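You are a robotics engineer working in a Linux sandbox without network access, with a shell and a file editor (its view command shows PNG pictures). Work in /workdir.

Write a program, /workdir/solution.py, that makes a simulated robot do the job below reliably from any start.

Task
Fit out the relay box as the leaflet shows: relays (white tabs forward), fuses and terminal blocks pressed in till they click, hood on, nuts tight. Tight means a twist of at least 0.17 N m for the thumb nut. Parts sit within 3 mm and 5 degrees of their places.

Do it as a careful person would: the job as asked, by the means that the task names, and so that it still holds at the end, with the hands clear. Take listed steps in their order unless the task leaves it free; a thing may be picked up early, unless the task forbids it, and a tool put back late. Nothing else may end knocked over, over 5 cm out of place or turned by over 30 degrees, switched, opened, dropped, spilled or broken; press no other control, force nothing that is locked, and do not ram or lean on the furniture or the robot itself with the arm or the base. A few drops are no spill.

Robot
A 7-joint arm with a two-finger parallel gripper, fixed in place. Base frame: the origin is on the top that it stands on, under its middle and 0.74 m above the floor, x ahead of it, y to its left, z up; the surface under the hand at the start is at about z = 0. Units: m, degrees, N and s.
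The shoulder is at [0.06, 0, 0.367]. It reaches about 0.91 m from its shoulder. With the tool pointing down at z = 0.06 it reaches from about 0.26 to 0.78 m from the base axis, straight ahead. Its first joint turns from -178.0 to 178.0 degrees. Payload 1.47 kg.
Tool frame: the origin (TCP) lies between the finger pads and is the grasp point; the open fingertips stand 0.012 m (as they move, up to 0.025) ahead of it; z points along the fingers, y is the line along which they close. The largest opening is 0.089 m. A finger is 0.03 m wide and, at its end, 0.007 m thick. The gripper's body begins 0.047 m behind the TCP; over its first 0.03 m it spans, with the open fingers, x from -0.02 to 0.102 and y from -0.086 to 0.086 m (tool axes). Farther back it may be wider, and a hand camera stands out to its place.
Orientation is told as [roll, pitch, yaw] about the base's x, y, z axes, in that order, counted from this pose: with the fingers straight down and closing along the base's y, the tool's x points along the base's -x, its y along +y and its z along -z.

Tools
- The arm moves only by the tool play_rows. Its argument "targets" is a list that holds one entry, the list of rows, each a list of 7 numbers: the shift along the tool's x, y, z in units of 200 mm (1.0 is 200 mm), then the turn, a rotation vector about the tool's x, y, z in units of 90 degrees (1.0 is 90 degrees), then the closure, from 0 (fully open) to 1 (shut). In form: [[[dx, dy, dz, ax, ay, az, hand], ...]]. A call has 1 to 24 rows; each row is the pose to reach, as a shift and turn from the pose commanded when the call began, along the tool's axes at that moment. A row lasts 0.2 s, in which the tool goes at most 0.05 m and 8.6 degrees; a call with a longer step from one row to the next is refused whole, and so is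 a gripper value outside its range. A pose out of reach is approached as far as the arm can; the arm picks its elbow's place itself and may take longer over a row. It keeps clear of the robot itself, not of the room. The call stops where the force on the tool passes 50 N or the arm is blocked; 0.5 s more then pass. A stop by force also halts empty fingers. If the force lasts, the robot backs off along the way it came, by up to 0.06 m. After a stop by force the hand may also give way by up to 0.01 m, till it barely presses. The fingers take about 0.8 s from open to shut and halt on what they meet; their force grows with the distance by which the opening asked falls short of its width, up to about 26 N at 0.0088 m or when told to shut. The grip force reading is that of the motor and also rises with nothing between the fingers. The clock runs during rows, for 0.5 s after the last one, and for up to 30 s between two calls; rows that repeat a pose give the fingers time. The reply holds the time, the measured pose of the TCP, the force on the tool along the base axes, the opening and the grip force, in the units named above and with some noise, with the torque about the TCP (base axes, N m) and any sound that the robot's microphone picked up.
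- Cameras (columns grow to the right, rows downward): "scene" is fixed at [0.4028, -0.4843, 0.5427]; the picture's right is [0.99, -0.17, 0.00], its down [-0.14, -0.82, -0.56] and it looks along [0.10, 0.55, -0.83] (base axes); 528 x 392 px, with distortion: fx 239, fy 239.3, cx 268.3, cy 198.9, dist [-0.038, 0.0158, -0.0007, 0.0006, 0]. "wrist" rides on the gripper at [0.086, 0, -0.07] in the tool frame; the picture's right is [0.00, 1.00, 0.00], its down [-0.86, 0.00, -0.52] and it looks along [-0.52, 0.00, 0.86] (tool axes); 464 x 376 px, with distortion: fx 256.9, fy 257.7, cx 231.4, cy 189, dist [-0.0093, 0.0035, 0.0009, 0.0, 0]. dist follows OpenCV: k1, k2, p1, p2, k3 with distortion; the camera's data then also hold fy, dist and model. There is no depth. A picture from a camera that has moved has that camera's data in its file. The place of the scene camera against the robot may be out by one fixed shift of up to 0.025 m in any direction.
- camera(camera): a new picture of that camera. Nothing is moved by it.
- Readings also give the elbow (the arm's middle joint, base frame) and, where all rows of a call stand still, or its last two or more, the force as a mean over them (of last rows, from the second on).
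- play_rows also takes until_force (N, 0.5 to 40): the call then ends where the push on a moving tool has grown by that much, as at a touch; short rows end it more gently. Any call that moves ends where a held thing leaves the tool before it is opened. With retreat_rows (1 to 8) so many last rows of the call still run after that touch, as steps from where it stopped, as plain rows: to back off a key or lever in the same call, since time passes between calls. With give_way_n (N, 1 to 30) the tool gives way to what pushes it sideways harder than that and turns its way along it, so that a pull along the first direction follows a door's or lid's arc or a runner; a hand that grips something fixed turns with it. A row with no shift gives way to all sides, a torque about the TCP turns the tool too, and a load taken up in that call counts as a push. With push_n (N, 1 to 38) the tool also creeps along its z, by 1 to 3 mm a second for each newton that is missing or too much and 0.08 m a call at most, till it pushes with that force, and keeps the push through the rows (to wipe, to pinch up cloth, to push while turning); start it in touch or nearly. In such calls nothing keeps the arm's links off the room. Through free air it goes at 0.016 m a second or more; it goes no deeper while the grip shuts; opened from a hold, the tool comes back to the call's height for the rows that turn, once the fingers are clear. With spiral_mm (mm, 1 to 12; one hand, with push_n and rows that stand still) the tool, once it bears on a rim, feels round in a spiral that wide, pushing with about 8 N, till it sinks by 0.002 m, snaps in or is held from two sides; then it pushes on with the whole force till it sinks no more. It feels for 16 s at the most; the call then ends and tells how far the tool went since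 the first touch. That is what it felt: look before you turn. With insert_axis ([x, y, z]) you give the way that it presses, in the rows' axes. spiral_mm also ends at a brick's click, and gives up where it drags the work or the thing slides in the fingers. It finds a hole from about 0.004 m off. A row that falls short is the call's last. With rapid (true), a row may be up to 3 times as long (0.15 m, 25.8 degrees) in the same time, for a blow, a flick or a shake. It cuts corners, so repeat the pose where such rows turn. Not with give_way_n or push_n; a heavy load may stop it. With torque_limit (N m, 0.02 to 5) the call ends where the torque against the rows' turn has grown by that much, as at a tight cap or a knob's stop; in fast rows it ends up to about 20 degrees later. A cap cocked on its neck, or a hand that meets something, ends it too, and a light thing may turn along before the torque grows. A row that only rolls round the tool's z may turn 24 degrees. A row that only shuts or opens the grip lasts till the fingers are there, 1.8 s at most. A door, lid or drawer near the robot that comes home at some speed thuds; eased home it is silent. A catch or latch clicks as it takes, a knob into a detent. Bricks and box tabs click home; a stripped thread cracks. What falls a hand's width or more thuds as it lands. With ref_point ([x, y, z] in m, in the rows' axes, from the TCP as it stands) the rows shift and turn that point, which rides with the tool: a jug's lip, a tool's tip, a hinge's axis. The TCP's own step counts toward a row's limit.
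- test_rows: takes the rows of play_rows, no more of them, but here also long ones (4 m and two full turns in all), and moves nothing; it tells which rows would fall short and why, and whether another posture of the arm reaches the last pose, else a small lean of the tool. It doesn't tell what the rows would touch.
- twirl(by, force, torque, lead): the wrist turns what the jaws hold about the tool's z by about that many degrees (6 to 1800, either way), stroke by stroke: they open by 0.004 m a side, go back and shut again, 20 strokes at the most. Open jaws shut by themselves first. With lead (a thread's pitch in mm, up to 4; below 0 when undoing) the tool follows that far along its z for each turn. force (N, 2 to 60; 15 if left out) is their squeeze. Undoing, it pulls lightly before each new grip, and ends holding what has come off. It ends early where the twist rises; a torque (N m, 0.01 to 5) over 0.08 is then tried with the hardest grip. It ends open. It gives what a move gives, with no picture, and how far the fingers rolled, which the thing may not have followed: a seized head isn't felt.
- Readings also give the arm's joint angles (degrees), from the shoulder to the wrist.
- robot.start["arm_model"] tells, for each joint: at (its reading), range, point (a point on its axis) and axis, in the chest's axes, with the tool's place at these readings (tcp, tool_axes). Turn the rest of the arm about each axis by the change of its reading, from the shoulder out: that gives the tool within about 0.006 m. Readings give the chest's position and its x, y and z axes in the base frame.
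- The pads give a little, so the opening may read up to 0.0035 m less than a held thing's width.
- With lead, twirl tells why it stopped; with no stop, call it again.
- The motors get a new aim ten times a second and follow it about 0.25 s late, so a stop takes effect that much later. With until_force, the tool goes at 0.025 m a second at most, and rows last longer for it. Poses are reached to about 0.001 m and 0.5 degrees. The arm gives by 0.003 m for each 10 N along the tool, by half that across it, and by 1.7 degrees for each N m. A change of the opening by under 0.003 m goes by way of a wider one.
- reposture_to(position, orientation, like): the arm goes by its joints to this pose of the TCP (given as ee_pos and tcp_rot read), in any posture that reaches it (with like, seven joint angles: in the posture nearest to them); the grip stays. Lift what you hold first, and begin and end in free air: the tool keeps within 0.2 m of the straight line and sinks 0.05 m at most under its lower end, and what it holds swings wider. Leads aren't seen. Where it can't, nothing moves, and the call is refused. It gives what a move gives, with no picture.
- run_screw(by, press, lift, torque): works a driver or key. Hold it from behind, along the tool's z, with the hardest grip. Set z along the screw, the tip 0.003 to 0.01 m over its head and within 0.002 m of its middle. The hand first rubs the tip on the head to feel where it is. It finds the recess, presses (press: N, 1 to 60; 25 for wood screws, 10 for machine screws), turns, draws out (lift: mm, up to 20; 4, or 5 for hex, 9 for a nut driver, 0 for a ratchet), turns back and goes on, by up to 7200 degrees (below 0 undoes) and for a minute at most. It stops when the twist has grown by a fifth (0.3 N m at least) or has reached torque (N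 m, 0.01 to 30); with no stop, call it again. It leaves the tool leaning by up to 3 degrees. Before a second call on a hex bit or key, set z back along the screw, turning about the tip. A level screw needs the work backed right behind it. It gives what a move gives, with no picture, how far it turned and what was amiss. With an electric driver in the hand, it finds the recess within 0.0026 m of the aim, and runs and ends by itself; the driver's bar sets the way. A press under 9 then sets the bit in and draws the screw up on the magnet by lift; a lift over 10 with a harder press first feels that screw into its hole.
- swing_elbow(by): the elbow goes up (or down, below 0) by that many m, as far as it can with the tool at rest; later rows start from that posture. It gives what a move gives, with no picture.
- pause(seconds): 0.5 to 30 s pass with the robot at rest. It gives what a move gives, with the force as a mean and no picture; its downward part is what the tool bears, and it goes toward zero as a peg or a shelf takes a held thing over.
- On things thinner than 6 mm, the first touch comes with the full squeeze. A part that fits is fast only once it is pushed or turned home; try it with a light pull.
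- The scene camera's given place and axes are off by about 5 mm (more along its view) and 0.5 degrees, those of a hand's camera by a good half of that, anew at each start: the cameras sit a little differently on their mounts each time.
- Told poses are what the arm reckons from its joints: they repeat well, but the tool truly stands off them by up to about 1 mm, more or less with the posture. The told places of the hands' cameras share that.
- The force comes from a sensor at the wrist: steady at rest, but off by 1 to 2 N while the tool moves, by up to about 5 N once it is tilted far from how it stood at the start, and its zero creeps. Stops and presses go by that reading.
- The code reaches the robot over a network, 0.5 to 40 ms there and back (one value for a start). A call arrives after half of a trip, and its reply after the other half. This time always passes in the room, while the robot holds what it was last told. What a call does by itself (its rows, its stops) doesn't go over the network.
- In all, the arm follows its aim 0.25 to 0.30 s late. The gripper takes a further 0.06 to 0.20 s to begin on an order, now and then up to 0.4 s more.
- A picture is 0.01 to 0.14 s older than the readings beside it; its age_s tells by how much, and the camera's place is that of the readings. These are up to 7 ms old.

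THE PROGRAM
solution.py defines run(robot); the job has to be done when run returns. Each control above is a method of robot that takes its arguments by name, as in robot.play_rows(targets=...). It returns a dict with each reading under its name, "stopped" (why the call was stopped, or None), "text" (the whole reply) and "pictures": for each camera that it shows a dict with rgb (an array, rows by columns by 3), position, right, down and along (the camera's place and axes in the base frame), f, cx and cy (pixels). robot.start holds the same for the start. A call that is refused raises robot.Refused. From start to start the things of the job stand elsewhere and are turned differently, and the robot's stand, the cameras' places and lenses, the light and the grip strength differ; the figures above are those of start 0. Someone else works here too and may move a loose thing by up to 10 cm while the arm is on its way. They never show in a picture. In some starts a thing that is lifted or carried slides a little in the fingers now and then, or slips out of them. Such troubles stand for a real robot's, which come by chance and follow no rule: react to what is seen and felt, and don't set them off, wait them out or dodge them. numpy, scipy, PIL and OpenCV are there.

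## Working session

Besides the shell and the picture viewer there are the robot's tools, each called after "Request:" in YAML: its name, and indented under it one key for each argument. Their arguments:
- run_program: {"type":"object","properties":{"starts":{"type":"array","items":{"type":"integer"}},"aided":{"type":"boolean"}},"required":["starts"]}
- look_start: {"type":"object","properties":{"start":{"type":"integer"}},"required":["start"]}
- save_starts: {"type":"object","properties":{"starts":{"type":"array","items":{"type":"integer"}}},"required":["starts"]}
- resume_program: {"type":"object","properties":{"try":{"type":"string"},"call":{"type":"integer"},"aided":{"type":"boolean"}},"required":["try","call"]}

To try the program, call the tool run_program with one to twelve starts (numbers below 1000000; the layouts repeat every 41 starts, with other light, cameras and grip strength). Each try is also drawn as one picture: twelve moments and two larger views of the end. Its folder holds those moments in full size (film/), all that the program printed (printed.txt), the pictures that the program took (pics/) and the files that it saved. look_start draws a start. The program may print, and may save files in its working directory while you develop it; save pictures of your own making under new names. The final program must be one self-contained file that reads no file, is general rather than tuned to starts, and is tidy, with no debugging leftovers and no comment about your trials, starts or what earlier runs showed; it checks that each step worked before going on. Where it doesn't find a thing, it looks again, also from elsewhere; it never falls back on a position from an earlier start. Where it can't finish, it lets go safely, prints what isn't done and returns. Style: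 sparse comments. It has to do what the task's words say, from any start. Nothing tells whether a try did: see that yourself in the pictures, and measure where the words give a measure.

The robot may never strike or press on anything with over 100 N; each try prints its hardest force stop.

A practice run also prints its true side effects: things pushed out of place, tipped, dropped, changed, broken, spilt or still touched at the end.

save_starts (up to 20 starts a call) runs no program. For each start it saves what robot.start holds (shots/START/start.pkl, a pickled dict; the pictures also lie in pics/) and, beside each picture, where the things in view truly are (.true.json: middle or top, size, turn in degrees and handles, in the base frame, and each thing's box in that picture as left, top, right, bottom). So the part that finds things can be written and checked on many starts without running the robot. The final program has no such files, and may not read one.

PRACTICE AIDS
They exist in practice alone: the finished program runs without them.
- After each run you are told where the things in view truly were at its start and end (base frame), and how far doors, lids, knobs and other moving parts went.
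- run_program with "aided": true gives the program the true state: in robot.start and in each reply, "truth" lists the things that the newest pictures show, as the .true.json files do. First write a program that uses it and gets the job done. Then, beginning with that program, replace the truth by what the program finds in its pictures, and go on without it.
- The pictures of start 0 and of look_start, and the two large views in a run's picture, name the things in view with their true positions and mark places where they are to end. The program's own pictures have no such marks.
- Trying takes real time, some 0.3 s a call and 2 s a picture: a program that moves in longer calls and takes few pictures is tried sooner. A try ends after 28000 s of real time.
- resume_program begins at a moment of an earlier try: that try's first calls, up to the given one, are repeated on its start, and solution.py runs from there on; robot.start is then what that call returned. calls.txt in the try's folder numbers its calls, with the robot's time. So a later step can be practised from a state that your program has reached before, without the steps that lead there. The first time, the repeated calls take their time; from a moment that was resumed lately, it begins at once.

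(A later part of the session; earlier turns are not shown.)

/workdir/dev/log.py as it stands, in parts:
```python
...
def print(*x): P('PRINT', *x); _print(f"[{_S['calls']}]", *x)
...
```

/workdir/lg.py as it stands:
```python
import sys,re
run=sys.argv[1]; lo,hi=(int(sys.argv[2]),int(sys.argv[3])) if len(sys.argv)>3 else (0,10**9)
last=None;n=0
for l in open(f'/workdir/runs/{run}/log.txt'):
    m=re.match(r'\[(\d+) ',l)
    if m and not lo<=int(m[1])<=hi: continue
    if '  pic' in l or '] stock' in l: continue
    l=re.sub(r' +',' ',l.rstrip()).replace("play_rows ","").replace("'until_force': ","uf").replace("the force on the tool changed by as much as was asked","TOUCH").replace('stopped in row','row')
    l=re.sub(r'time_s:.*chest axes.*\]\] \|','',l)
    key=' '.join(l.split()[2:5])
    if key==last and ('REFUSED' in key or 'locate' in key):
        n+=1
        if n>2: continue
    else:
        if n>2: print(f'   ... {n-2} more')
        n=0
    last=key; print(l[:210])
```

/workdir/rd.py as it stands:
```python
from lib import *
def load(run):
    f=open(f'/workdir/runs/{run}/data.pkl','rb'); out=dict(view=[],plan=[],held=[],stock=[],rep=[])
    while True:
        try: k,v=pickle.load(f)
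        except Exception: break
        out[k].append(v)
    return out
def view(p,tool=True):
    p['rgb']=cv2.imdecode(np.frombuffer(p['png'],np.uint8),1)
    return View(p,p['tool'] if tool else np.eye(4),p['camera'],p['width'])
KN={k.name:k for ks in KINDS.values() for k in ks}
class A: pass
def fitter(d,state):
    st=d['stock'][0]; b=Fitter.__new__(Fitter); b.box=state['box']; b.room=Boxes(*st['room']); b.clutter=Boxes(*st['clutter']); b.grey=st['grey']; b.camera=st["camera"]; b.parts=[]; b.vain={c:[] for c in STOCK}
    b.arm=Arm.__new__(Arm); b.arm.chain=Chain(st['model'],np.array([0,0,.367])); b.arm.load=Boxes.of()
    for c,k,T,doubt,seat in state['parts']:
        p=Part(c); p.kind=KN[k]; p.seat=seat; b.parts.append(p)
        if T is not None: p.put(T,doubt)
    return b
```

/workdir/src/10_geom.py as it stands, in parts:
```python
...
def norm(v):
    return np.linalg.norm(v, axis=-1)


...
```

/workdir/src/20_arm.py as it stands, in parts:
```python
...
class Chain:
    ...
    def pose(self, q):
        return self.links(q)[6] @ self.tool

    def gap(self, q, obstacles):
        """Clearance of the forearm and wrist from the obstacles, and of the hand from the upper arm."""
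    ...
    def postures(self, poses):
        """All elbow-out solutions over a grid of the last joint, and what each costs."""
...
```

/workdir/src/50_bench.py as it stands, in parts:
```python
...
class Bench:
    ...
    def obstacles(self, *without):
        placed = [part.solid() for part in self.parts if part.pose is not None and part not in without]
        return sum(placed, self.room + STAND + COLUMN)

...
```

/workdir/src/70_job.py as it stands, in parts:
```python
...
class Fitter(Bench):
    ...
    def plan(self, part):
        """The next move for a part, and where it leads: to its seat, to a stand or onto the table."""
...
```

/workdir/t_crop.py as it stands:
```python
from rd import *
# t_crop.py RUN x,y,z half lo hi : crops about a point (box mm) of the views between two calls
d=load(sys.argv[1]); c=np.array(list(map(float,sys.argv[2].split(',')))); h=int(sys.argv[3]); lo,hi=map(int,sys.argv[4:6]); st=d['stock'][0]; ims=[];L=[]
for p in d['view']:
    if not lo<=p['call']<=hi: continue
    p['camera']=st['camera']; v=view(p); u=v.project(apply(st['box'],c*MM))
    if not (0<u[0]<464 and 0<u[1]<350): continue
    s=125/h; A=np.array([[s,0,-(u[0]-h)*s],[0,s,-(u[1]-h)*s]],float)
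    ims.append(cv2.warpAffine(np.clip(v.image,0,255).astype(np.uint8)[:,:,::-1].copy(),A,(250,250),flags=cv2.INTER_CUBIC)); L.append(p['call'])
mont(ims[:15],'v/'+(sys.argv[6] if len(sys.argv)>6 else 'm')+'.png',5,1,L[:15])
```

```bash
cd /workdir; for s in 59 61; do echo == $s; grep -n "PLAN black" runs/019_start$s/log.txt | head -8; done; python lg.py 019_start59 | sed -n '/PLAN black/,$p' | head -70
```

```text
== 59
286:[415 666s] PLAN black nut seat c8 w24+8 tilt 0/0 [-235.   -66.8   17.3] -> [-87.  17.  84.]
== 61
349:[523 829s] PLAN black nut seat c8 w24+8 tilt 0/0 [-130.  -127.9   17.3] -> [-87.  17.  84.]
[415 666s] PLAN black nut seat c8 w24+8 tilt 0/0 [-235. -66.8 17.3] -> [-87. 17. 84.]
[419 673s] shown black nut 0.84 s0.71 [ 0.2 0.2 0. 0. -0. -0. ]
[421 676s] {uf4} [-235. -66.7 38.1] F [-0.2 0.2 0.2] w32.9
[423 680s] {uf7} [-235.3 -66.3 78.4] F [-0.6 0.4 0.4] w24.5
[423 680s] took w24.5 [-0.2 0. 0.3 0.2 -0. 0.2]
[425 681s] REFUSED reposture_to it found no way there; nothing moved [-77. 12.9 63.9 148.9 154.5 -27.8 -60.8] [-42.1 7.5 14.3 148.4 63.3 5.8 -30.3]
[425 681s] swing False [-77. 13. 64. 149. 154. -28. -61.] [-19. 4. -19. 148. 3. 28. -10.]
[426 681s] REFUSED reposture_to it found no way there; nothing moved [-77. 12.9 63.9 148.9 154.5 -27.8 -60.8] [-37.3 4.3 10.4 147.9 67.9 6.8 -30.7]
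[426 681s] swing False [-77. 13. 64. 149. 154. -28. -61.] [ -5. -3. -33. 147. -3. 35. -6.]
[428 682s] REFUSED reposture_to it found no way there; nothing moved [-71. 23. 60.1 134.9 146.8 -38.1 -55.6] [-42.3 12.5 16.7 142.1 67.5 -1.6 -30.5]
[428 682s] swing False [-71. 23. 60. 135. 147. -38. -56.] [-19. 4. -19. 148. 3. 28. -10.]
[429 682s] REFUSED reposture_to it found no way there; nothing moved [-71. 23. 60.1 134.9 146.8 -38.1 -55.6] [-37.9 10.1 13.4 141. 71.9 -1.5 -30.8]
[429 682s] swing False [-71. 23. 60. 135. 147. -38. -56.] [ -5. -3. -33. 147. -3. 35. -6.]
[430 682s] REFUSED reposture_to it found no way there; nothing moved [-71. 23. 60.1 134.9 146.8 -38.1 -55.6] [-46.7 8.4 22.2 140.4 72. 0.9 -30.8]
[430 682s] swing False [-71. 23. 60. 135. 147. -38. -56.] [-22. -6. -16. 146. -3. 40. -6.]
[432 684s] REFUSED reposture_to it found no way there; nothing moved [-84.8 16.2 72.5 131.3 158.4 -45.9 -67.4] [-51.8 10. 26.8 139.7 80.5 -8.8 -38.7]
[432 684s] swing False [-85. 16. 72. 131. 158. -46. -67.] [-19. 4. -19. 148. 3. 28. -10.]
[433 684s] REFUSED reposture_to it found no way there; nothing moved [-84.8 16.2 72.5 131.3 158.4 -45.9 -67.4] [-46.8 7.2 22.2 138.8 81.8 -7.4 -38.2]
[433 684s] swing False [-85. 16. 72. 131. 158. -46. -67.] [ -5. -3. -33. 147. -3. 35. -6.]
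[435 685s] REFUSED reposture_to it found no way there; nothing moved [-104.9 16.3 94.3 127.2 160.3 -55.8 -68.9] [-61.9 10.1 37.7 137.6 81.4 -13.8 -39.5]
[435 685s] swing False [-105. 16. 94. 127. 160. -56. -69.] [-19. 4. -19. 148. 3. 28. -10.]
[436 685s] REFUSED reposture_to it found no way there; nothing moved [-104.9 16.3 94.3 127.2 160.3 -55.8 -68.9] [-57.4 7.2 33.7 136.6 82.8 -12.6 -39. ]
[436 685s] swing False [-105. 16. 94. 127. 160. -56. -69.] [ -5. -3. -33. 147. -3. 35. -6.]
[438 686s] REFUSED reposture_to it found no way there; nothing moved [-100.6 10.6 96. 128.6 150.2 -59.1 -57. ] [-61.8 7.4 41.5 137.9 80.1 -17.6 -34.7]
[438 686s] swing False [-101. 11. 96. 129. 150. -59. -57.] [-19. 4. -19. 148. 3. 28. -10.]
[439 686s] REFUSED reposture_to it found no way there; nothing moved [-100.6 10.6 96. 128.6 150.2 -59.1 -57. ] [-55.1 4.3 34.6 137.4 77.5 -14.3 -32.8]
[439 686s] swing False [-101. 11. 96. 129. 150. -59. -57.] [ -5. -3. -33. 147. -3. 35. -6.]
[439 686s] PRINT black nut: no clear way
[440 688s] pause {'seconds': 1} [-186.6 -7.6 282.7] F [-0.3 0.3 0.2] w24.5
[442 690s] REFUSED reposture_to it found no way there; nothing moved [-99.2 7.5 40.8 144.1 86. -19.8 -56.8] [-96.4 4.9 1.7 155.3 40.2 7.4 -54. ]
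[442 690s] swing False [-99. 8. 41. 144. 86. -20. -57.] [-96. 5. 2. 155. 40. 7. -54.]
[443 690s] REFUSED reposture_to it found no way there; nothing moved [-99.2 7.5 40.8 144.1 86. -19.8 -56.8] [-96.4 4.9 1.7 155.3 40.2 7.4 -54. ]
[443 690s] swing False [-99. 8. 41. 144. 86. -20. -57.] [-96. 5. 2. 155. 40. 7. -54.]
[444 690s] REFUSED reposture_to it found no way there; nothing moved [-99.2 7.5 40.8 144.1 86. -19.8 -56.8] [-99.3 -6.2 0.6 156.7 20.9 16.8 -38. ]
[444 690s] swing False [-99. 8. 41. 144. 86. -20. -57.] [-99. -6. 1. 157. 21. 17. -38.]
[446 692s] REFUSED reposture_to it found no way there; nothing moved [-103. -3.3 40.1 134.9 143.8 -19.6 -116.6] [-97.1 4.1 5.5 153.2 50.6 4.7 -60.3]
[446 692s] swing False [-103. -3. 40. 135. 144. -20. -117.] [-96. 5. 2. 155. 40. 7. -54.]
[447 692s] REFUSED reposture_to it found no way there; nothing moved [-103. -3.3 40.1 134.9 143.8 -19.6 -116.6] [-100.3 -5.4 11.4 150.7 54.7 6.8 -59.6]
[447 692s] swing False [-103. -3. 40. 135. 144. -20. -117.] [-99. -6. 1. 157. 21. 17. -38.]
[449 693s] REFUSED reposture_to it found no way there; nothing moved [ -90.8 -13.6 23.5 134.1 166.2 -26.7 -141.2] [-94.9 -0.2 7.7 149.4 74.8 -2. -78. ]
[449 693s] swing False [ -91. -14. 24. 134. 166. -27. -141.] [-96. 5. 2. 155. 40. 7. -54.]
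[450 693s] REFUSED reposture_to it found no way there; nothing moved [ -90.8 -13.6 23.5 134.1 166.2 -26.7 -141.2] [-96.1 -9. 9.2 148.2 75.4 0.5 -76.7]
[450 693s] swing False [ -91. -14. 24. 134. 166. -27. -141.] [-99. -6. 1. 157. 21. 17. -38.]
[452 694s] REFUSED reposture_to it found no way there; nothing moved [ -71. -21.4 7.9 133.9 162.4 -36.9 -137.1] [-87.5 -4.3 3.8 147.8 83. -8.1 -83.1]
[452 694s] swing False [ -71. -21. 8. 134. 162. -37. -137.] [-96. 5. 2. 155. 40. 7. -54.]
[453 694s] REFUSED reposture_to it found no way there; nothing moved [ -71. -21.4 7.9 133.9 162.4 -36.9 -137.1] [-87.3 -12.7 3.7 147. 81.1 -6. -80.1]
[453 694s] swing False [ -71. -21. 8. 134. 162. -37. -137.] [-99. -6. 1. 157. 21. 17. -38.]
[455 696s] REFUSED reposture_to it found no way there; nothing moved [ -61.7 -21.2 2.3 119.5 155.3 -38.1 -130.1] [-83.4 -4.9 1.9 141.9 83.4 -9.7 -82.5]
[455 696s] swing False [ -62. -21. 2. 120. 155. -38. -130.] [-96. 5. 2. 155. 40. 7. -54.]
[456 696s] REFUSED reposture_to it found no way there; nothing moved [ -61.7 -21.2 2.3 119.5 155.3 -38.1 -130.1] [-83.3 -12.6 1.3 140.9 78. -6.5 -77.1]
[456 696s] swing False [ -62. -21. 2. 120. 155. -38. -130.] [-99. -6. 1. 157. 21. 17. -38.]
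[458 698s] REFUSED reposture_to it found no way there; nothing moved [ -60.9 -21.4 1.9 104.9 154.5 -38. -129.2] [-82.5 -2.6 7.6 125.8 85.6 -8.6 -94.4]
[458 698s] swing False [ -61. -21. 2. 105. 154. -38. -129.] [-100. 13. 12. 143. 29. 15. -66.]
[459 698s] REFUSED reposture_to it found no way there; nothing moved [ -60.9 -21.4 1.9 104.9 154.5 -38. -129.2] [-74.6 -7.4 -1. 125.7 83.9 -3.7 -92.2]
[459 698s] swing False [ -61. -21. 2. 105. 154. -38. -129.] [-86. 4. -3. 143. 26. 24. -62.]
[461 699s] REFUSED reposture_to it found no way there; nothing moved [ -57.6 -21.4 0.6 90.3 150.9 -38.6 -126.1] [-81. -2.6 7. 119.3 84. -8.9 -93. ]
[461 699s] swing False [ -58. -21. 1. 90. 151. -39. -126.] [-100. 13. 12. 143. 29. 15. -66.]
[462 699s] REFUSED reposture_to it found no way there; nothing moved [ -57.6 -21.4 0.6 90.3 150.9 -38.6 -126.1] [-73.1 -7.4 -1.5 119.2 82.3 -4. -90.8]
[462 699s] swing False [ -58. -21. 1. 90. 151. -39. -126.] [-86. 4. -3. 143. 26. 24. -62.]
[464 701s] REFUSED reposture_to it found no way there; nothing moved [ -56.8 -21.6 0.4 75.6 149.8 -38.6 -125.2] [-81.8 -1.8 7.2 114.3 80.5 -7.6 -91.2]
[464 701s] swing False [ -57. -22. 0. 76. 150. -39. -125.] [-100. 13. 12. 143. 29. 15. -66.]
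[465 701s] REFUSED reposture_to it found no way there; nothing moved [ -56.8 -21.6 0.4 75.6 149.8 -38.6 -125.2] [-72.7 -7.5 -1.6 112.6 81.8 -4. -90.4]
[465 701s] swing False [ -57. -22. 0. 76. 150. -39. -125.] [-86. 4. -3. 143. 26. 24. -62.]
[467 702s] REFUSED reposture_to it found no way there; nothing moved [ -57.1 -21.6 0.6 60.7 149.7 -38.5 -125.1] [-83. -0.9 7.6 110.1 77.4 -6.2 -89.6]
[467 702s] swing False [ -57. -22. 1. 61. 150. -38. -125.] [-100. 13. 12. 143. 29. 15. -66.]
[468 702s] REFUSED reposture_to it found no way there; nothing moved [ -57.1 -21.6 0.6 60.7 149.7 -38.5 -125.1] [-73.6 -6.8 -1.6 107.9 78.7 -2.3 -88.8]
[468 702s] swing False [ -57. -22. 1. 61. 150. -38. -125.] [-86. 4. -3. 143. 26. 24. -62.]
[470 704s] REFUSED reposture_to it found no way there; nothing moved [ -54.5 -22.1 1.4 46.8 144.6 -38.8 -122.1] [-81.9 -1.1 7.9 104.5 75.4 -6.3 -88.4]
[470 704s] swing False [ -54. -22. 1. 47. 145. -39. -122.] [-100. 13. 12. 143. 29. 15. -66.]
[471 704s] REFUSED reposture_to it found no way there; nothing moved [ -54.5 -22.1 1.4 46.8 144.6 -38.8 -122.1] [-72.5 -7. -1.3 102. 76.5 -2.5 -87.5]
```

```bash
cd /workdir; python lg.py 019_start58 425 560 | head -110
```

```text
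[426 661s] in hand [0. 0. 0. 0. 0. 0.] w13.3
[428 664s] {uf3} [-22.1 -52.9 74.1] F [ 0.7 0.1 -1. ] w13.3
[429 666s] {'push_n': 25, 'spiral_mm': 4} [-21.9 -52.9 64.1] F [ 0.6 0.4 -0.7] w13.3 row 3: it sank and bears again, or is held from two sides; the c snap [-0.0001, 0.0, -0.0007]
[437 676s] locate green 5 q0.77 [292.7 119.6 24.5] lean 0 2 from 1
[437 676s] PLAN 5-way block seat c6 w13+8 tilt 0/0 [292.7 119.6 24.5] -> [ 29. -53. 45.5]
[440 680s] shown 5-way block 1.0 s0.64 [ 0.6 0.3 -0. 0. 0. 0.2]
[442 684s] {uf4} [292.7 120.4 43.1] F [ 0.5 0.2 -1.3] w21.1
[444 687s] {uf7} [292.5 120.2 82.9] F [ 0.5 0.1 -1.6] w12.9
[444 687s] took w12.9 [ 0.1 0. 0.3 0.2 0. -0.2]
[448 692s] in hand [0. 0. 0. 0. 0. 0.] w12.9
[450 695s] {uf3} [ 29. -53.3 73.8] F [ 0.3 -0.1 -1.4] w12.9
[451 697s] {'push_n': 25, 'spiral_mm': 4} [ 28.7 -52.6 64.5] F [ 0.1 -0.3 -0.2] w12.9 row 3: it sank and bears again, or is held from two sides; the c snap [0.0, 0.0002, -0.0007]
[458 707s] locate hood hood q0.71 [-245.3 24.7 67. ] lean 0 2 from 0
[458 707s] shown black nut 0.26 s0.69 [0. 0. 0. 0. 0. 0.]
[458 707s] PLAN hood seat c4 w12+8 tilt 0/0 [-245.3 24.7 67. ] -> [ 0. 17. 87.]
[461 712s] shown hood 0.99 s0.72 [-0.1 0.2 -0. 0. 0. -0.3]
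[463 716s] {uf4} [-245. 25. 86.3] F [ 0.4 0. -1.4] w20.3
[465 719s] {uf7} [-246.4 24.6 126.5] F [ 0.6 0.2 -2.7] w12.1
[465 719s] took w12.1 [-0.6 0. 0.1 0.1 -0. -0. ]
[468 723s] in hand [0. 0. 0. 0. 0. 0.] w12.1
[470 726s] {uf3} [ 0.5 16.9 124.4] F [ 0.6 0.1 -2.6] w12.1
[471 728s] {uf3} [ 0.8 17.5 106.9] F [ 0.5 0.2 -2. ] w12.1 row 11: TOUCH; t
[472 730s] pause {'seconds': 0.8} [ 0.8 17.5 106.9] F [ 0.5 0.1 -2.3] w12.1
[472 730s] proud 0.5 off [ 0.2 0.3 0.5 -0.2 -0.1 0.1]
[472 730s] proud 0.5 off [ 0.2 0.3 0.5 -0.2 -0.1 0.1]
[479 739s] locate black nut q0.78 [-80.1 105.8 16.5] lean 0 2 from 1
[479 739s] PLAN black nut seat c6 w24+8 tilt 0/0 [-80.1 105.8 16.5] -> [-87. 17. 84.]
[483 747s] shown black nut 0.81 s0.63 [ 0. 0.6 0. 0. -0. -0. ]
[485 750s] {uf4} [-84.2 110.4 36.7] F [ 0.6 0.1 -1.3] w32.0
[487 754s] {uf7} [-84.4 110.6 77. ] F [ 0.9 0.5 -1.3] w24.6
[487 754s] took w24.6 [-0.4 0. -0.5 -0.1 -0.1 0.2]
[490 758s] in hand [0. 0. 0. 0. 0. 0.] w24.6
[492 761s] {uf3} [-89.5 12.1 118.3] F [ 0.4 0.1 -1.1] w24.6
[493 763s] {uf3} [-89.9 12. 109.6] F [ 0.1 0. -0.5] w24.6 row 6: TOUCH; th
[494 764s] pause {'seconds': 0.8} [-89.9 12. 109.6] F [ 0.6 -0.2 -1. ] w24.6
[494 764s] proud 5.4 off [-0.2 -0.2 5.4 -0.3 0.1 -0.2]
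[494 764s] proud 5.4 off [-0.2 -0.2 5.4 -0.3 0.1 -0.2]
[495 827s] twirl {'by': 1800, 'force': 15, 'torque': 0.25, 'lead': 1.0} [-87.2 16.3 106.4] F [ 0.7 0.2 -0.7] w37.4 [1100.0, 7]
[496 888s] twirl {'by': 1800, 'force': 15, 'torque': 0.25, 'lead': 1.0} [-86.9 16.4 104.1] F [ 0.6 0.4 -0.8] w37.4 [900.0, 6]
[497 912s] twirl {'by': 1800, 'force': 15, 'torque': 0.25, 'lead': 1.0} [-86.9 16.7 103.7] F [ 0.5 0.4 -0.5] w37.4 the twist at the wrist rose to the torque asked for [132.0, 3]
[505 924s] locate black nut q0.79 [-161.1 -162.9 17.3] lean 0 2 from 0
[505 924s] PLAN black nut seat c9 w24+8 tilt 0/0 [-161.1 -162.9 17.3] -> [87. 17. 84.]
[509 931s] shown black nut 0.88 s0.71 [-0.3 0.2 0. -0. -0. -0. ]
[511 935s] {uf4} [-161.2 -162.2 39. ] F [ 0.4 0.6 -0.5] w32.0
[513 939s] {uf7} [-161.4 -163.2 77.9] F [ 0.3 0.7 -0.8] w25.4
[513 939s] took w25.4 [ 0.1 0. 0.9 -0.7 0.6 0. ]
[515 941s] REFUSED reposture_to it found no way there; nothing moved [ -85.7 -16.1 76.1 161.1 -144.4 -27.5 24.5] [-52.3 -1.2 45. 146.2 -83.7 -0.9 6.4]
[515 941s] swing False [ -86. -16. 76. 161. -144. -28. 24.] [ -7. 19. 3. 126. -2. 35. -18.]
[517 942s] REFUSED reposture_to it found no way there; nothing moved [ -69.1 -27.2 56.7 159.7 -144.9 -41.7 23.9] [-44.3 -8.7 35.2 146.2 -87.6 -11. 7.1]
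[517 942s] swing False [ -69. -27. 57. 160. -145. -42. 24.] [ -7. 19. 3. 126. -2. 35. -18.]
[519 944s] REFUSED reposture_to it found no way there; nothing moved [ -69.8 -27.6 57.1 144.7 -144.4 -42. 23.2] [-46.3 -10.1 36.8 137.7 -90.9 -13.1 7.7]
[519 944s] swing False [ -70. -28. 57. 145. -144. -42. 23.] [ -7. 19. 3. 126. -2. 35. -18.]
[521 946s] REFUSED reposture_to it found no way there; nothing moved [ -70.2 -28.1 57. 130. -143.3 -42.3 22.2] [-46.6 -10.4 36.7 128.5 -90.2 -13.3 7.1]
[521 946s] swing False [ -70. -28. 57. 130. -143. -42. 22.] [ -7. 19. 3. 126. -2. 35. -18.]
[523 947s] REFUSED reposture_to it found no way there; nothing moved [ -71. -28.7 57. 115.3 -141.8 -42.6 21. ] [-47.1 -10.8 36.7 119.3 -89.2 -13.5 6.4]
[523 947s] swing False [ -71. -29. 57. 115. -142. -43. 21.] [ -7. 19. 3. 126. -2. 35. -18.]
[525 949s] REFUSED reposture_to it found no way there; nothing moved [ -71.5 -28.6 57.4 99.9 -141.9 -43. 20.9] [-47.4 -10.7 37. 109.7 -89.3 -13.7 6.3]
[525 949s] swing False [ -72. -29. 57. 100. -142. -43. 21.] [ -7. 19. 3. 126. -2. 35. -18.]
[527 952s] swing False [ -62. -8. 55. 86. -141. -13. 64.] [ -7. 19. 3. 126. -2. 35. -18.]
[528 952s] REFUSED reposture_to it found no way there; nothing moved [ -62.1 -8.2 54.6 86.5 -141.3 -13.4 63.5] [-36. 4.7 30.1 105.2 -75. 9.6 24.8]
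[528 952s] swing False [ -62. -8. 55. 86. -141. -13. 64.] [ -7. 19. 3. 126. -2. 35. -18.]
[529 954s] {} [ 58.4 178.7 729.8] F [ 1.7 3.4 -2.9] w25.0 row 4: the force on the tool passed its limit at 50 N (the readi
[529 954s] PRINT black nut: row 4: the force on the tool passed its limit at 50 N (the readings are from after the stop); the commanded pose is now the measured one
[530 955s] pause {'seconds': 1} [ 59.8 178. 729.6] F [ 2.1 3. -2.3] w25.0
[531 955s] REFUSED reposture_to it found no way there; nothing moved [ -55.5 -17.6 50.4 91. -141.1 -9.2 60.7] [ -41.4 6.4 31.5 95.1 -110.7 26.7 62.4]
[531 955s] swing False [ -56. -18. 50. 91. -141. -9. 61.] [-12. 56. -8. 104. -48. 101. 66.]
[532 955s] REFUSED reposture_to it found no way there; nothing moved [ -55.5 -17.6 50.4 91. -141.1 -9.2 60.7] [ -42. 9.6 30.3 90.7 -110.3 31. 59.8]
[532 955s] swing False [ -56. -18. 50. 91. -141. -9. 61.] [-17. 60. -7. 90. -53. 106. 58.]
[533 957s] {} [ 58.6 182.1 731.5] F [ 3.5 4. -7. ] w25.0 row 5: the arm was blocked (hand on something outside); the comm
[537 967s] {uf3} [ 100.3 -339. 71.2] F [ 2.4 1.8 -0.6] w25.0 row 18: the arm was blocked (hand on something outside); the com
[539 969s] {} [ 95.1 -338.3 77.5] F [ 2.2 1.7 -0.8] w36.7 row 3: the arm was blocked (hand on something outside); the comm
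[540 972s] {uf8} [ 88.1 -311.7 103.8] F [ 2.2 2. -0.5] w36.7 pop, thud, thud, thud
[541 973s] {} [ 88.3 -311.3 129.1] F [ 2.2 2. -0.7] w36.7 thud
[556 994s] locate black nut q0.45 [30.1 29.6 85.9] lean 165 1 from 24
[556 994s] locate black nut q0.00 [26.9 60.7 83. ] lean 0 1 from 47
[556 994s] locate black nut q0.30 [-114.5 33.5 38.7] lean 90 1 from 10
```

```bash
cd /workdir; export OMP_NUM_THREADS=1 OPENBLAS_NUM_THREADS=1; python t_crop.py 019_start58 29,-53,46 50 445 800; python lg.py 019_start58 560 900 | grep -v "locate\|REFUSED\|swing" | head -50
```

```text
   ... 38 more
[596 1071s] PRINT black nut: it could not be made out
   ... 24 more
[622 1138s] PRINT black nut: it could not be made out
   ... 12 more
[638 1177s] PRINT black nut: no way to grasp it
   ... 33 more
[669 1261s] PRINT black nut: it could not be made out
   ... 16 more
[700 1321s] PLAN black nut anyhow c13 w24+8 tilt 24/24 [-84.6 72.2 39. ] -> [ 160. -260. 12.5]
[704 1331s] shown black nut -0.78 s0.13 [ 0.3 0.3 -0. 0. -0. -0. ]
[704 1331s] PRINT black nut: it is no longer where it was
[712 1342s] PLAN black nut anyhow c12 w24+8 tilt 24/24 [-91.7 72.6 38.9] -> [ 160. -260. 12.5]
[716 1353s] shown black nut -0.49 s0.22 [-0.1 0.1 -0. 0. -0. -0. ]
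[716 1353s] PRINT black nut: it is no longer where it was
[724 1365s] PLAN black nut anyhow c12 w25+8 tilt 6/6 [-85.8 73.8 38.4] -> [ 160. -260. 12.5]
[728 1373s] shown black nut 1.0 s0.22 [-0.6 0. 0. 0. -0. 0.1]
[730 1376s] {uf4} [-86.6 87.2 66.1] F [-0.6 0.2 0.6] w33.1
[733 1380s] PRINT black nut: the grasp missed
[734 1382s] {uf8} [-86.5 92.8 145.4] F [-0.9 0.1 0.1] w32.8
[735 1385s] {uf8} [-86.2 93.5 199.9] F [-0.8 0.4 0.3] w32.8
[735 1385s] PRINT Not fitted: black nut
[735 1385s] END cpu 270 ['black nut']
```

View /workdir/v/m.png

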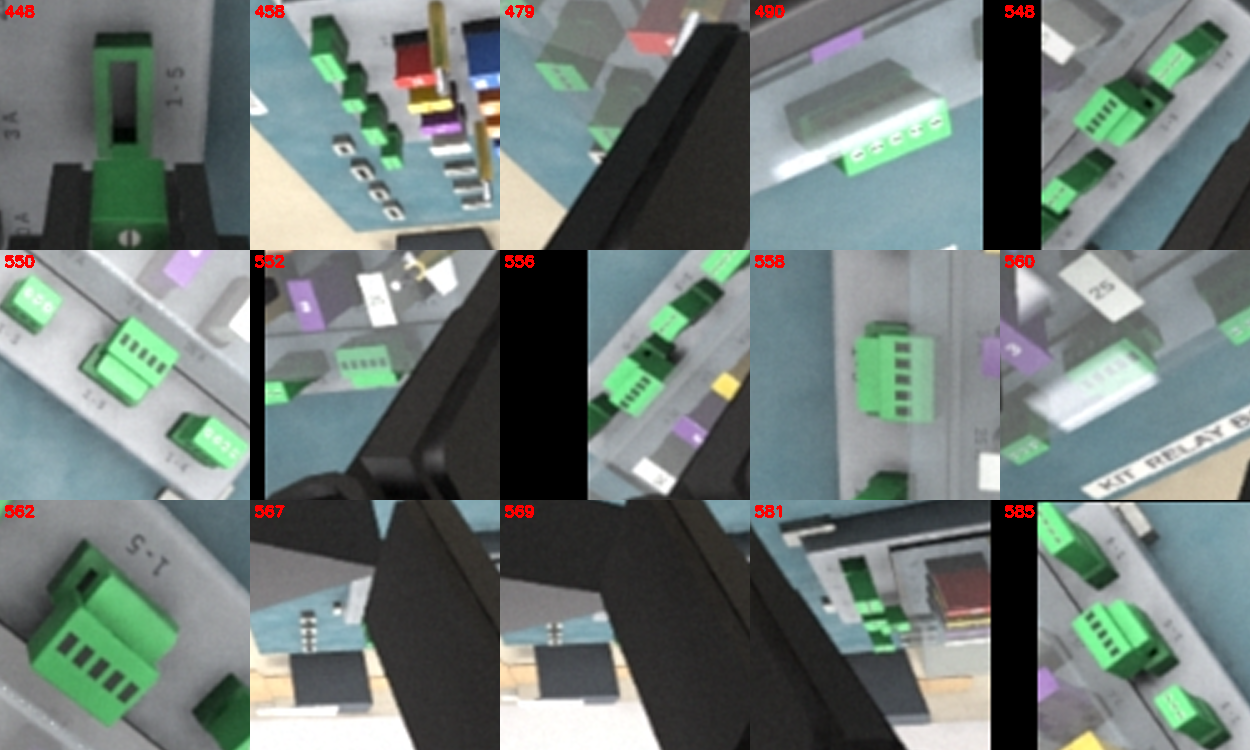

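```bash
cd /workdir; export OMP_NUM_THREADS=1 OPENBLAS_NUM_THREADS=1; cat > t_post.py <<'E'
from rd import *
np.set_printoptions(precision=1,suppress=True,linewidth=200)
for run,call in (('019_start59',415),('019_start58',505),('019_start61',523)):
    d=load(run); st=[p for p in d['plan'] if p['call']==call][0]; b=fitter(d,st); p=b.parts[st['part']]; ch=b.arm.chain
    m,where=b.plan(p); T=p.pose@m.grasp; print(run,T[:3,3]*1e3,'r',norm(T[:2,3]-ch.points[0][:2]),m.first,m.second, 'cost',m.cost)
    q,c=ch.postures(T[None]); q,c=q[0],c[0]
    for i in np.nonzero(np.isfinite(c))[0][::3]: print('   ',q[i],'%.1f'%c[i],'%.0f'%(ch.gap(q[i],b.obstacles(p))*1e3))
print(ch.range.T, ch.points)
E
python t_post.py
```

```text
019_start59 [273.4 -84.7  37.5] r 0.22959088074572886 [-52.6  19.6  43.1 151.6 135.4 -19.1 -38. ] [-18.6   3.8 -19.  148.1   2.6  28.2 -10. ] cost 7.5322071628529965
    [-93.9  97.3  71.7 156.3  70.4 -89.5  -6. ] 10.5 33
    [-79.8  58.   66.7 159.2  80.9 -52.    6. ] 4.5 65
    [-42.6  23.8  37.2 162.1  84.6 -14.1  18. ] 0.8 48
    [-34.9  20.6  29.5 164.9  73.6 -10.4  30. ] 0.6 33
    [-33.3  19.1  26.4 167.6  60.5  -9.6  42. ] 0.7 20
    [-31.8  17.8  22.3 169.9  46.2  -9.2  54. ] 0.8 10
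    [-29.3  16.7  16.3 171.7  30.9  -9.   66. ] 0.9 3
    [-25.6  16.    8.2 172.8  14.7  -8.9  78. ] 1.0 0
    [-21.2  15.7  -1.1 173.2  -2.   -8.9  90. ] 1.0 4
    [-16.8  16.1 -10.2 172.6 -18.6  -8.9 102. ] 0.9 16
    [-13.4  16.9 -17.9 171.3 -34.6  -9.1 114. ] 0.8 7
    [-11.2  18.1 -23.4 169.4 -49.7  -9.3 126. ] 0.7 2
    [ -9.8  19.4 -27.2 167.  -63.7  -9.8 138. ] 0.6 1
    [ -7.8  21.  -30.4 164.3 -76.4 -10.7 150. ] 0.6 8
    [  7.   26.9 -44.1 161.4 -85.8 -18.4 162. ] 1.4 22
    [ -17.3   22.8  -20.3  154.8 -115.6   -8.6 -170. ] 2.4 62
    [ -17.6   23.6  -18.4  152.3 -125.9   -8.9 -158. ] 1.1 79
    [ -18.2   24.2  -15.7  150.1 -135.9   -9.2 -146. ] 1.2 89
    [ -18.9   24.6  -12.6  148.2 -145.8   -9.3 -134. ] 1.3 89
    [ -19.7   25.    -9.2  146.8 -155.5   -9.4 -122. ] 1.5 89
    [ -20.5   25.2   -5.7  145.8 -165.2   -9.5 -110. ] 2.3 89
    [-22.3  25.3   2.9 145.3 172.5  -9.5 -82. ] 3.8 89
    [-23.1  25.2   6.6 146.  162.9  -9.5 -70. ] 2.0 89
    [-23.9  24.9  10.1 147.1 153.2  -9.4 -58. ] 1.4 89
    [-24.7  24.5  13.4 148.6 143.5  -9.3 -46. ] 1.3 89
    [-25.4  24.   16.4 150.6 133.6  -9.1 -34. ] 1.1 89
    [-26.   23.4  19.  152.9 123.5  -8.9 -22. ] 1.0 89
    [-26.2  22.6  20.7 155.4 113.1  -8.5 -10. ] 0.9 88
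    [-24.7  21.4  20.4 158.2 102.5  -7.5   2. ] 0.7 70
    [ -0.2  19.   -2.1 161.1  94.1   0.7  14. ] 0.5 53
    [ 76.7  55.7 -66.1 164.  102.4  50.7  26. ] 4.7 38
    [ 95.7  95.9 -65.6 166.7 115.   90.4  38. ] 10.0 24
    [-150.1  114.6   58.2  168.6 -125.5  108.3  130. ] 12.6 1
    [-135.4   88.2   67.   166.1 -111.9   82.9  142. ] 9.3 2
    [-112.    43.7   61.9  163.3  -99.7   38.2  154. ] 3.2 12
    [-28.8  19.6 -11.3 160.4 -95.2  -3.8 166. ] 1.4 27
019_start58 [237.7  12.8  37.6] r 0.1781162864212011 [  20.7   11.5  -25.9  158.7 -155.2  -12.    38. ] [ -7.3  19.    3.  125.9  -1.7  35.1 -18. ] cost 8.823358344686312
    [ -46.8   41.5   61.4  172.7   69.3  -38.4 -170. ] 5.4 -23
    [ -36.9   29.9   54.1  175.3   61.3  -27.4 -158. ] 3.0 -29
    [ -28.8   23.6   45.5  177.7   49.5  -22.  -146. ] 2.7 -32
    [ 29.9  20.  -36.3 179.4 -37.2 -19.6 -82. ] 2.7 -32
    [ 37.9  24.2 -46.7 177.4 -51.3 -22.6 -70. ] 2.7 -30
    [ 46.2  31.  -55.1 175.  -62.7 -28.4 -58. ] 3.0 -25
    [ 56.4  43.8 -62.2 172.3 -70.  -40.7 -46. ] 4.1 -16
    [ 68.2  66.7 -66.2 169.6 -70.8 -62.9 -34. ] 6.2 -4
    [ 79.   93.3 -65.9 166.9 -65.8 -88.  -22. ] 10.4 11
    [-65.9  81.2  66.4 168.2  68.6 -76.6 170. ] 9.7 -6
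    [ 125.7   73.5  -62.9  174.5  115.5   71.  -162. ] 9.0 -42
    [ 140.4   95.4  -54.   177.   126.3   93.7 -150. ] 11.3 -85
    [ 154.3  108.6  -40.4  179.1  139.8  107.9 -138. ] 12.1 -61
    [-139.7  103.4   47.1  178.1 -133.2  102.1  -74. ] 11.7 -33
    [-125.5   86.3   58.9  175.8 -120.8   84.1  -62. ] 10.5 -29
    [-109.9   60.5   64.4  173.2 -111.9   57.8  -50. ] 6.6 -19
    [ -89.1   34.7   57.8  170.5 -108.7   30.6  -38. ] 3.1 -8
    [ -60.9   21.6   37.1  167.8 -112.1   13.9  -26. ] 1.4 6
    [ -36.2   18.5   16.6  165.2 -119.1    5.9  -14. ] 1.0 22
    [ -21.1   18.5    4.8  162.7 -127.4    1.9   -2. ] 1.0 39
    [ -12.3   19.2   -0.8  160.6 -135.9   -0.4   10. ] 1.1 53
    [  -6.9   19.9   -3.   158.7 -144.6   -1.8   22. ] 1.2 53
    [  -3.2   20.4   -3.4  157.2 -153.3   -2.7   34. ] 1.4 53
    [  -0.5   20.8   -2.8  156.1 -161.9   -3.3   46. ] 1.9 53
    [   1.8   21.1   -1.6  155.4 -170.5   -3.6   58. ] 3.3 53
    [  6.5  21.1   1.9 155.5 169.4  -3.5  86. ] 3.1 53
    [  8.8  20.8   3.  156.2 160.8  -3.2  98. ] 1.8 53
    [ 11.7  20.3   3.6 157.4 152.1  -2.6 110. ] 1.4 53
    [ 15.6  19.7   3.  159.  143.4  -1.6 122. ] 1.2 53
    [ 21.3  19.    0.4 160.9 134.8  -0.1 134. ] 1.1 45
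    [ 30.8  18.4  -5.9 163.1 126.2   2.3 146. ] 1.0 27
    [ 47.1  18.6 -18.9 165.5 118.1   6.7 158. ] 1.1 10
    [ 73.1  22.6 -40.3 168.2 111.4  15.5 170. ] 3.0 -6
019_start61 [ 212.3 -190.4   37.8] r 0.24378069468324348 [  -5.7   27.5  -59.9  152.5 -117.2  -26.6 -102. ] [-38.6   3.6   0.4 148.1  -0.1  28.2  22. ] cost 8.117641726927332
    [ -48.3   18.   -16.5  166.4  -53.6   -6.3 -170. ] 1.9 10
    [ -52.    18.7  -15.2  163.9  -67.8   -5.2 -158. ] 0.4 24
    [ -68.7   18.9   -0.6  161.1  -82.6   -0.2 -146. ] 0.4 40
    [  16.5   86.6  -72.   154.3  -75.1  -79.2 -118. ] 8.2 47
    [-117.8   82.    71.5  154.6   76.5  -74.9   58. ] 7.5 53
    [-12.7  20.3 -19.2 160.5  87.8   6.6  82. ] 0.5 30
    [-49.1  18.8  14.  163.3  70.9  -4.7  94. ] 0.4 15
    [-53.8  18.2  16.6 165.9  56.8  -6.1 106. ] 0.4 4
    [-55.1  17.4  14.9 168.1  42.   -6.6 118. ] 0.5 0
    [-54.6  16.6  10.5 169.7  26.4  -6.8 130. ] 0.6 6
    [-52.8  16.2   4.3 170.6  10.1  -6.9 142. ] 0.6 13
    [-50.4  16.1  -2.8 170.7  -6.5  -6.9 154. ] 0.6 10
    [-48.4  16.5  -9.3 170.  -22.8  -6.8 166. ] 1.4 1
    [-168.7  104.1   65.8  164.8 -116.9   97.5 -162. ] 12.1 19
    [-151.1   64.1   67.9  162.1 -102.7   58.7 -150. ] 5.4 35
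    [ -30.    26.5  -36.6  155.3 -100.6  -15.7 -122. ] 1.1 76
    [ -37.9   25.3  -28.3  152.5 -112.7  -12.7 -110. ] 1.0 79
    [ -41.5   25.4  -23.4  149.9 -123.6  -11.8  -98. ] 1.1 79
    [ -43.9   25.7  -19.2  147.6 -134.1  -11.4  -86. ] 1.2 79
    [ -45.8   26.   -15.1  145.7 -144.3  -11.2  -74. ] 1.3 79
    [ -47.5   26.2  -11.   144.1 -154.3  -11.2  -62. ] 1.4 79
    [ -49.    26.4   -6.8  143.1 -164.2  -11.1  -50. ] 2.2 79
    [-52.4  26.5   3.  142.6 172.9 -11.1 -22. ] 3.9 79
    [-53.8  26.4   7.2 143.2 163.1 -11.1 -10. ] 2.0 79
    [-55.4  26.2  11.4 144.3 153.1 -11.2   2. ] 1.4 79
    [-57.   25.9  15.5 145.9 143.1 -11.3  14. ] 1.3 79
    [-59.   25.6  19.6 147.8 132.9 -11.5  26. ] 1.2 79
    [-61.5  25.3  23.9 150.2 122.4 -11.9  38. ] 1.1 79
    [-65.3  25.3  28.9 152.8 111.4 -12.8  50. ] 1.0 77
    [-74.5  27.   38.3 155.6  99.  -16.5  62. ] 1.1 59
    [ 41.6  51.4 -64.9 161.4  99.3  45.8  86. ] 4.0 25
    [ 62.8  97.3 -67.3 164.2 113.8  91.1  98. ] 9.9 11
[[-175. -116. -175.   -3. -175.  -95. -175.]
 [ 175.  118.  175.  181.  175.  178.  175.]] [[ 0.1  0.   0.4]
 [ 0.1  0.   0.4]
 [ 0.1  0.   0.7]
 [ 0.1 -0.   0.7]
 [ 0.   0.   1. ]
 [ 0.   0.   1. ]
 [-0.   0.   1.1]]
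```

```bash
cd /workdir; for s in 61 71; do python lg.py 019_start$s | grep -n "REFUSED\|PRINT" | head -12; done;  for r in runs/01[789]_*; do echo $r $(grep -c REFUSED $r/log.txt) $(grep -c "no clear way" $r/log.txt); done | paste - - - 
```

```text
76:[181 308s] REFUSED reposture_to it found no way there; nothing moved [-54.5 40.4 0.2 107.1 59.1 -1.1 12.5] [-45.6 38.9 -2.6 115.2 65.7 -33. -30. ]
120:[264 430s] PRINT yellow fuse: the held thing left the tool; the commanded pose is now the measured one
157:[345 560s] PRINT white fuse: it slipped out of the fingers
245:[533 845s] REFUSED reposture_to it found no way there; nothing moved [ 5.9 17.8 -67.9 147.3 -146.1 -30.2 -70.4] [-12.9 11.8 -39. 147.6 -84. -5.4 -31.1]
247:[536 849s] REFUSED reposture_to it found no way there; nothing moved [ 3.5 10.1 -55. 145.4 -96.5 -11.8 -23.7] [-26. 5.5 -16. 147.5 -27.6 16.6 7.9]
249:[537 849s] REFUSED reposture_to it found no way there; nothing moved [ 3.5 10.1 -55. 145.4 -96.5 -11.8 -23.7] [-25.8 5.6 -16.4 147.3 -29. 16.2 8.3]
251:[539 850s] REFUSED reposture_to it found no way there; nothing moved [ 17.8 13.8 -69.6 141.9 -108. -16.8 -9.7] [-17.3 7.4 -26. 145.8 -40.6 11.3 10.1]
253:[541 851s] REFUSED reposture_to it found no way there; nothing moved [ 54.3 19. -107.1 140.2 -126.1 -27.2 11.3] [ 1. 10.2 -45.4 144.7 -53.6 4.7 17.5]
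255:[543 853s] REFUSED reposture_to it found no way there; nothing moved [ 53.2 20.1 -107. 125.6 -123.3 -28.4 8.6] [ 7.4 11.9 -53.4 136.8 -61.7 -0.1 15.3]
257:[545 854s] REFUSED reposture_to it found no way there; nothing moved [ 66.8 28.8 -125.5 127.4 -124.7 -39. 11.1] [ 14.2 16.2 -62.6 137.7 -62.4 -5.4 16.6]
259:[547 855s] REFUSED reposture_to it found no way there; nothing moved [ 63.4 15.4 -123.4 112.8 -122.4 -40.3 9.6] [ 17.6 10.1 -67.8 128.7 -67.4 -9.5 15.2]
261:[548 857s] PRINT black nut: no clear way
223:[512 778s] REFUSED reposture_to it found no way there; nothing moved [-34.6 2.1 -1.9 149.6 0.2 28.4 53.2] [-127.6 -17.2 82.5 169. 36.6 35.6 158. ]
225:[513 778s] REFUSED reposture_to it found no way there; nothing moved [-34.6 2.1 -1.9 149.6 0.2 28.4 53.2] [-111.7 -31.7 66.2 168.4 40.4 51.6 154. ]
233:[530 806s] REFUSED reposture_to it found no way there; nothing moved [ -14.2 7.7 -39.2 143.6 -170.8 -30.8 114.1] [-18.4 2.2 -19.8 150.2 -81.3 -0.6 57.3]
235:[532 807s] REFUSED reposture_to it found no way there; nothing moved [ 9.2 3.1 -61. 142.5 -175.6 -36.1 119.9] [ -6.5 0.1 -31.6 149.3 -88. -4.7 63. ]
237:[534 808s] REFUSED reposture_to it found no way there; nothing moved [ 59.9 15.1 -119.3 140. -162.6 -48.9 103.3] [ 16.8 5.7 -57.8 148.5 -77.4 -9.2 52.2]
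239:[536 810s] REFUSED reposture_to it found no way there; nothing moved [ 52. 0. -111.3 124.9 -162.7 -48.9 103.5] [ 16.8 -1.3 -59.5 139.7 -85.6 -13. 57.2]
241:[539 814s] REFUSED reposture_to it found no way there; nothing moved [ 14.8 3.8 -62.2 138.1 -80.2 -19.3 50.7] [-22.1 -2.8 -2.2 156.1 -0.4 26.6 6. ]
243:[540 814s] REFUSED reposture_to it found no way there; nothing moved [ 14.8 3.8 -62.2 138.1 -80.2 -19.3 50.7] [-22.1 -2.8 -2.2 156.1 -0.4 26.6 6. ]
245:[542 816s] REFUSED reposture_to it found no way there; nothing moved [ -9.4 -7.4 -32.7 128.6 -144.9 -17.5 116. ] [-17. -4.6 -14.4 145.1 -58.2 9. 50. ]
247:[544 817s] REFUSED reposture_to it found no way there; nothing moved [ -25.5 -16.6 -15.3 129.3 -159.2 -24.7 131.9] [-23.7 -9. -8.1 144. -71.8 3.5 62.7]
249:[545 818s] PRINT black nut: no clear way
251:[547 819s] REFUSED reposture_to it found no way there; nothing moved [ -40.3 -25. -5.2 130.4 -155.6 -34.2 128.2] [ -53.6 -2.5 -10.4 136.7 -104.1 11. 131.4]
runs/017_start41 4 0	runs/017_start44 7 1	runs/017_start48 6 0
runs/017_start50 4 0	runs/017_start51 5 0	runs/017_start52 3 0
runs/017_start56 3 8	runs/017_start60 4 0	runs/017_start62 3 0
runs/017_start64 6 0	runs/017_start67 2 0	runs/017_start68 3 0
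runs/018_start53 4 0	runs/018_start54 3 0	runs/018_start55 2 1
runs/018_start57 4 0	runs/018_start69 5 0	runs/018_start72 4 0
runs/018_start73 4 0	runs/018_start74 3 0	runs/018_start75 5 0
runs/018_start78 6 2	runs/018_start79 5 0	runs/018_start97 3 0
runs/019_start58 17 0	runs/019_start59 101 1	runs/019_start61 60 1
runs/019_start63 11 1	runs/019_start65 99 3	runs/019_start66 0 0
runs/019_start70 42 1	runs/019_start71 137 1	runs/019_start76 22 2
runs/019_start77 83 2	runs/019_start80 47 2	runs/019_start81 38 2Traceback (most recent call last):
  File "/workdir/lg.py", line 17, in <module>
    last=key; print(l[:210])
              ~~~~~^^^^^^^^^
BrokenPipeError: [Errno 32] Broken pipe
```

```bash
cd /workdir; for r in 018_start78 017_start44 018_start55; do echo == $r; python lg.py $r | grep -B12 -A3 "no clear way" | grep -v locate | cut -c1-230 | head -45; done
```

```text
== 018_start78
[360 602s] {uf4} [246.2 115.8 34.8] F [0.6 1.6 0.5] w36.0
[362 605s] {uf7} [246. 116. 74.2] F [0.6 1.6 0.4] w27.9
[362 605s] took w27.9 [-0.5 0. -0.4 0.1 -0.1 0.1]
[366 611s] in hand [0. 0. 0. 0. 0. 0.] w27.9
[368 614s] {uf3} [ -99.8 -239.1 30.6] F [0.9 1.4 0.1] w27.9
[369 616s] {uf2} [-100.3 -239.1 26. ] F [0.8 1.7 0.6] w27.9 row 6: TOUCH; th
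[376 625s] PLAN purple fuse stand c12 w28+8 tilt 37/50 [-100.3 -240.4 5.1] -> [215. -20. 28.]
[381 633s] shown purple fuse 1.0 s0.64 [-0.2 0.4 -0. -0. 0. 0. ]
[383 636s] {uf4} [-100.1 -248.2 30.4] F [ 1.3 1.8 -0.3] w36.0
[385 640s] {uf7} [-100. -261.1 67.6] F [0.8 1.7 0. ] w27.9
[385 640s] took w27.9 [ 0.4 0. 0.2 -0.2 -0.2 -0.1]
[385 640s] PRINT purple fuse: no clear way
[386 643s] pause {'seconds': 1} [-100.1 -261.1 67.7] F [ 1.3 1.6 -0.1] w27.9
[388 650s] {uf3} [-100.5 -260.1 35.4] F [1.1 1.5 0.3] w27.9
[389 651s] {uf3} [-100.2 -259.8 30.3] F [0.9 1.6 0.6] w27.9 row 3: TOUCH; th
--
[408 678s] {uf4} [-100.3 -261.8 30.1] F [0.9 1.6 0.3] w36.0
[410 681s] {uf7} [-100.3 -276.3 67.5] F [0.9 1.7 0.1] w27.6
[410 681s] took w27.6 [ 0. 0. 0.4 -0. 0. 0. ]
[413 684s] REFUSED reposture_to it found no way there; nothing moved [ 65.7 9.2 -6.9 126.4 -49.5 53.8 -38. ] [ -56.8 33.2 5.1 131.4 -113.3 -46.5 22. ]
[415 689s] swing True [-126. 64. 71. 152. -48. 22. -60.] [ -57. 33. 5. 131. -113. -46. 22.]
[417 691s] in hand [0. 0. 0. 0. 0. 0.] w27.6
[419 694s] {uf3} [189.3 -20. 52.3] F [ 0.9 1.2 -0.2] w27.6
[420 696s] {uf3} [189.5 -19.4 39.7] F [0.8 1.1 1.1] w27.6 row 8: TOUCH; th
[421 698s] pause {'seconds': 0.8} [189.5 -19.5 39.7] F [0.6 0.8 0.8] w27.6
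[421 698s] proud -0.1 off [-0.2 0.5 -0.1 0. 0.2 0.2]
[421 698s] proud -0.1 off [-0.2 0.5 -0.1 0. 0.2 0.2]
[423 701s] PLAN purple fuse seat c4 w12+8 tilt 0/0 [165. -20. 28.] -> [18. -3. 48.]
[424 702s] PRINT purple fuse: no clear way
[430 711s] PLAN purple fuse seat c5 w12+8 tilt 0/0 [165.4 -19.6 28.2] -> [18. -3. 48.]
[433 718s] shown purple fuse 0.99 s0.64 [-0.2 0.1 -0. -0. 0. 0.2]
== 017_start44
[597 944s] took w12.0 [ 0.1 0. 0.1 0. 0.1 -0.2]
[600 949s] in hand [0. 0. 0. 0. 0. 0.] w12.0
[602 952s] {uf3} [ 0.3 17.4 124.8] F [-0.1 -0.2 -1.6] w12.0
[603 955s] {uf3} [ 0.2 17.3 106.2] F [ 0.1 0.2 -1.8] w12.0 row 11: TOUCH; t
[604 956s] pause {'seconds': 0.8} [ 0.3 17.3 105.9] F [ 0.4 0. -1.7] w12.0
[604 956s] proud -0.6 off [ 0.2 0.4 -0.6 0.1 0.1 0.1]
[604 956s] proud -0.6 off [ 0.2 0.4 -0.6 0.1 0.1 0.1]
[611 968s] PLAN black nut seat c8 w24+8 tilt 0/0 [-282.9 -56.5 17.9] -> [-87. 17. 84.]
[614 975s] shown black nut 0.63 s0.73 [-0.3 -0.3 0. 0. -0. -0. ]
[616 978s] {uf4} [-282.9 -57. 38.9] F [ 0.2 -0.3 -0.3] w32.0
[618 981s] took w24.8 [-0.3 0. 0.3 0. -0.1 -0. ]
[619 983s] PRINT black nut: no clear way
[620 985s] pause {'seconds': 1} [-282.3 -56.5 180.7] F [ 0.4 0.2 -0.3] w24.8
[622 992s] {uf3} [-280.1 40. 38.5] F [-0.4 -0.5 0.6] w24.8 row 24: TOUCH; t
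== 018_start55
[36 85s] in hand [ 0. 0. -2. 0. 0. 0.] w15.9
[38 88s] {uf3} [54. 42.9 80.4] F [ 0.1 -0.3 0.3] w15.9
[39 95s] {'push_n': 25, 'spiral_mm': 4} [53.4 42.9 71.6] F [-1. -0.5 1.1] w15.9 row 3: it sank and bears again, or is held from two sides; the c snap [0.0001, 0.0, -0.0061]
[52 114s] PLAN blue relay seat c9 w28+8 tilt 0/0 [ 409. -116.6 21.8] -> [-54. 43. 51.]
[56 123s] shown blue relay 0.73 s0.21 [ 0. 0.2 -0. -0. 0. -0.1]
[58 127s] {uf4} [ 408.5 -116.8 42.9] F [0. 0.1 0.2] w35.9
[60 130s] {uf7} [ 409.4 -117.2 81.9] F [ 0.2 -0.2 0.2] w28.5
[60 130s] took w28.5 [ 0.4 0. 0.2 0. 0.1 -0. ]
[62 132s] REFUSED reposture_to it found no way there; nothing moved [ 147.8 -9.3 -148.9 146.1 155.9 -12. -64.7] [ 32.2 0. 0. 125. 0. 55. 38.6]
[64 137s] swing True [168. -56. -97. 92. 124. -83. -98.] [ 32. 0. 0. 125. 0. 55. 39.]
[64 137s] PRINT blue relay: no clear way
[65 139s] pause {'seconds': 1} [138.4 103.3 279.5] F [-0.2 0. 0. ] w28.5
[66 144s] {uf3} [138.4 103.7 185. ] F [-0.1 0.1 -0.2] w28.5
[67 151s] {uf3} [138.5 103.4 90.7] F [ 0.2 -0.1 0.1] w28.5
```

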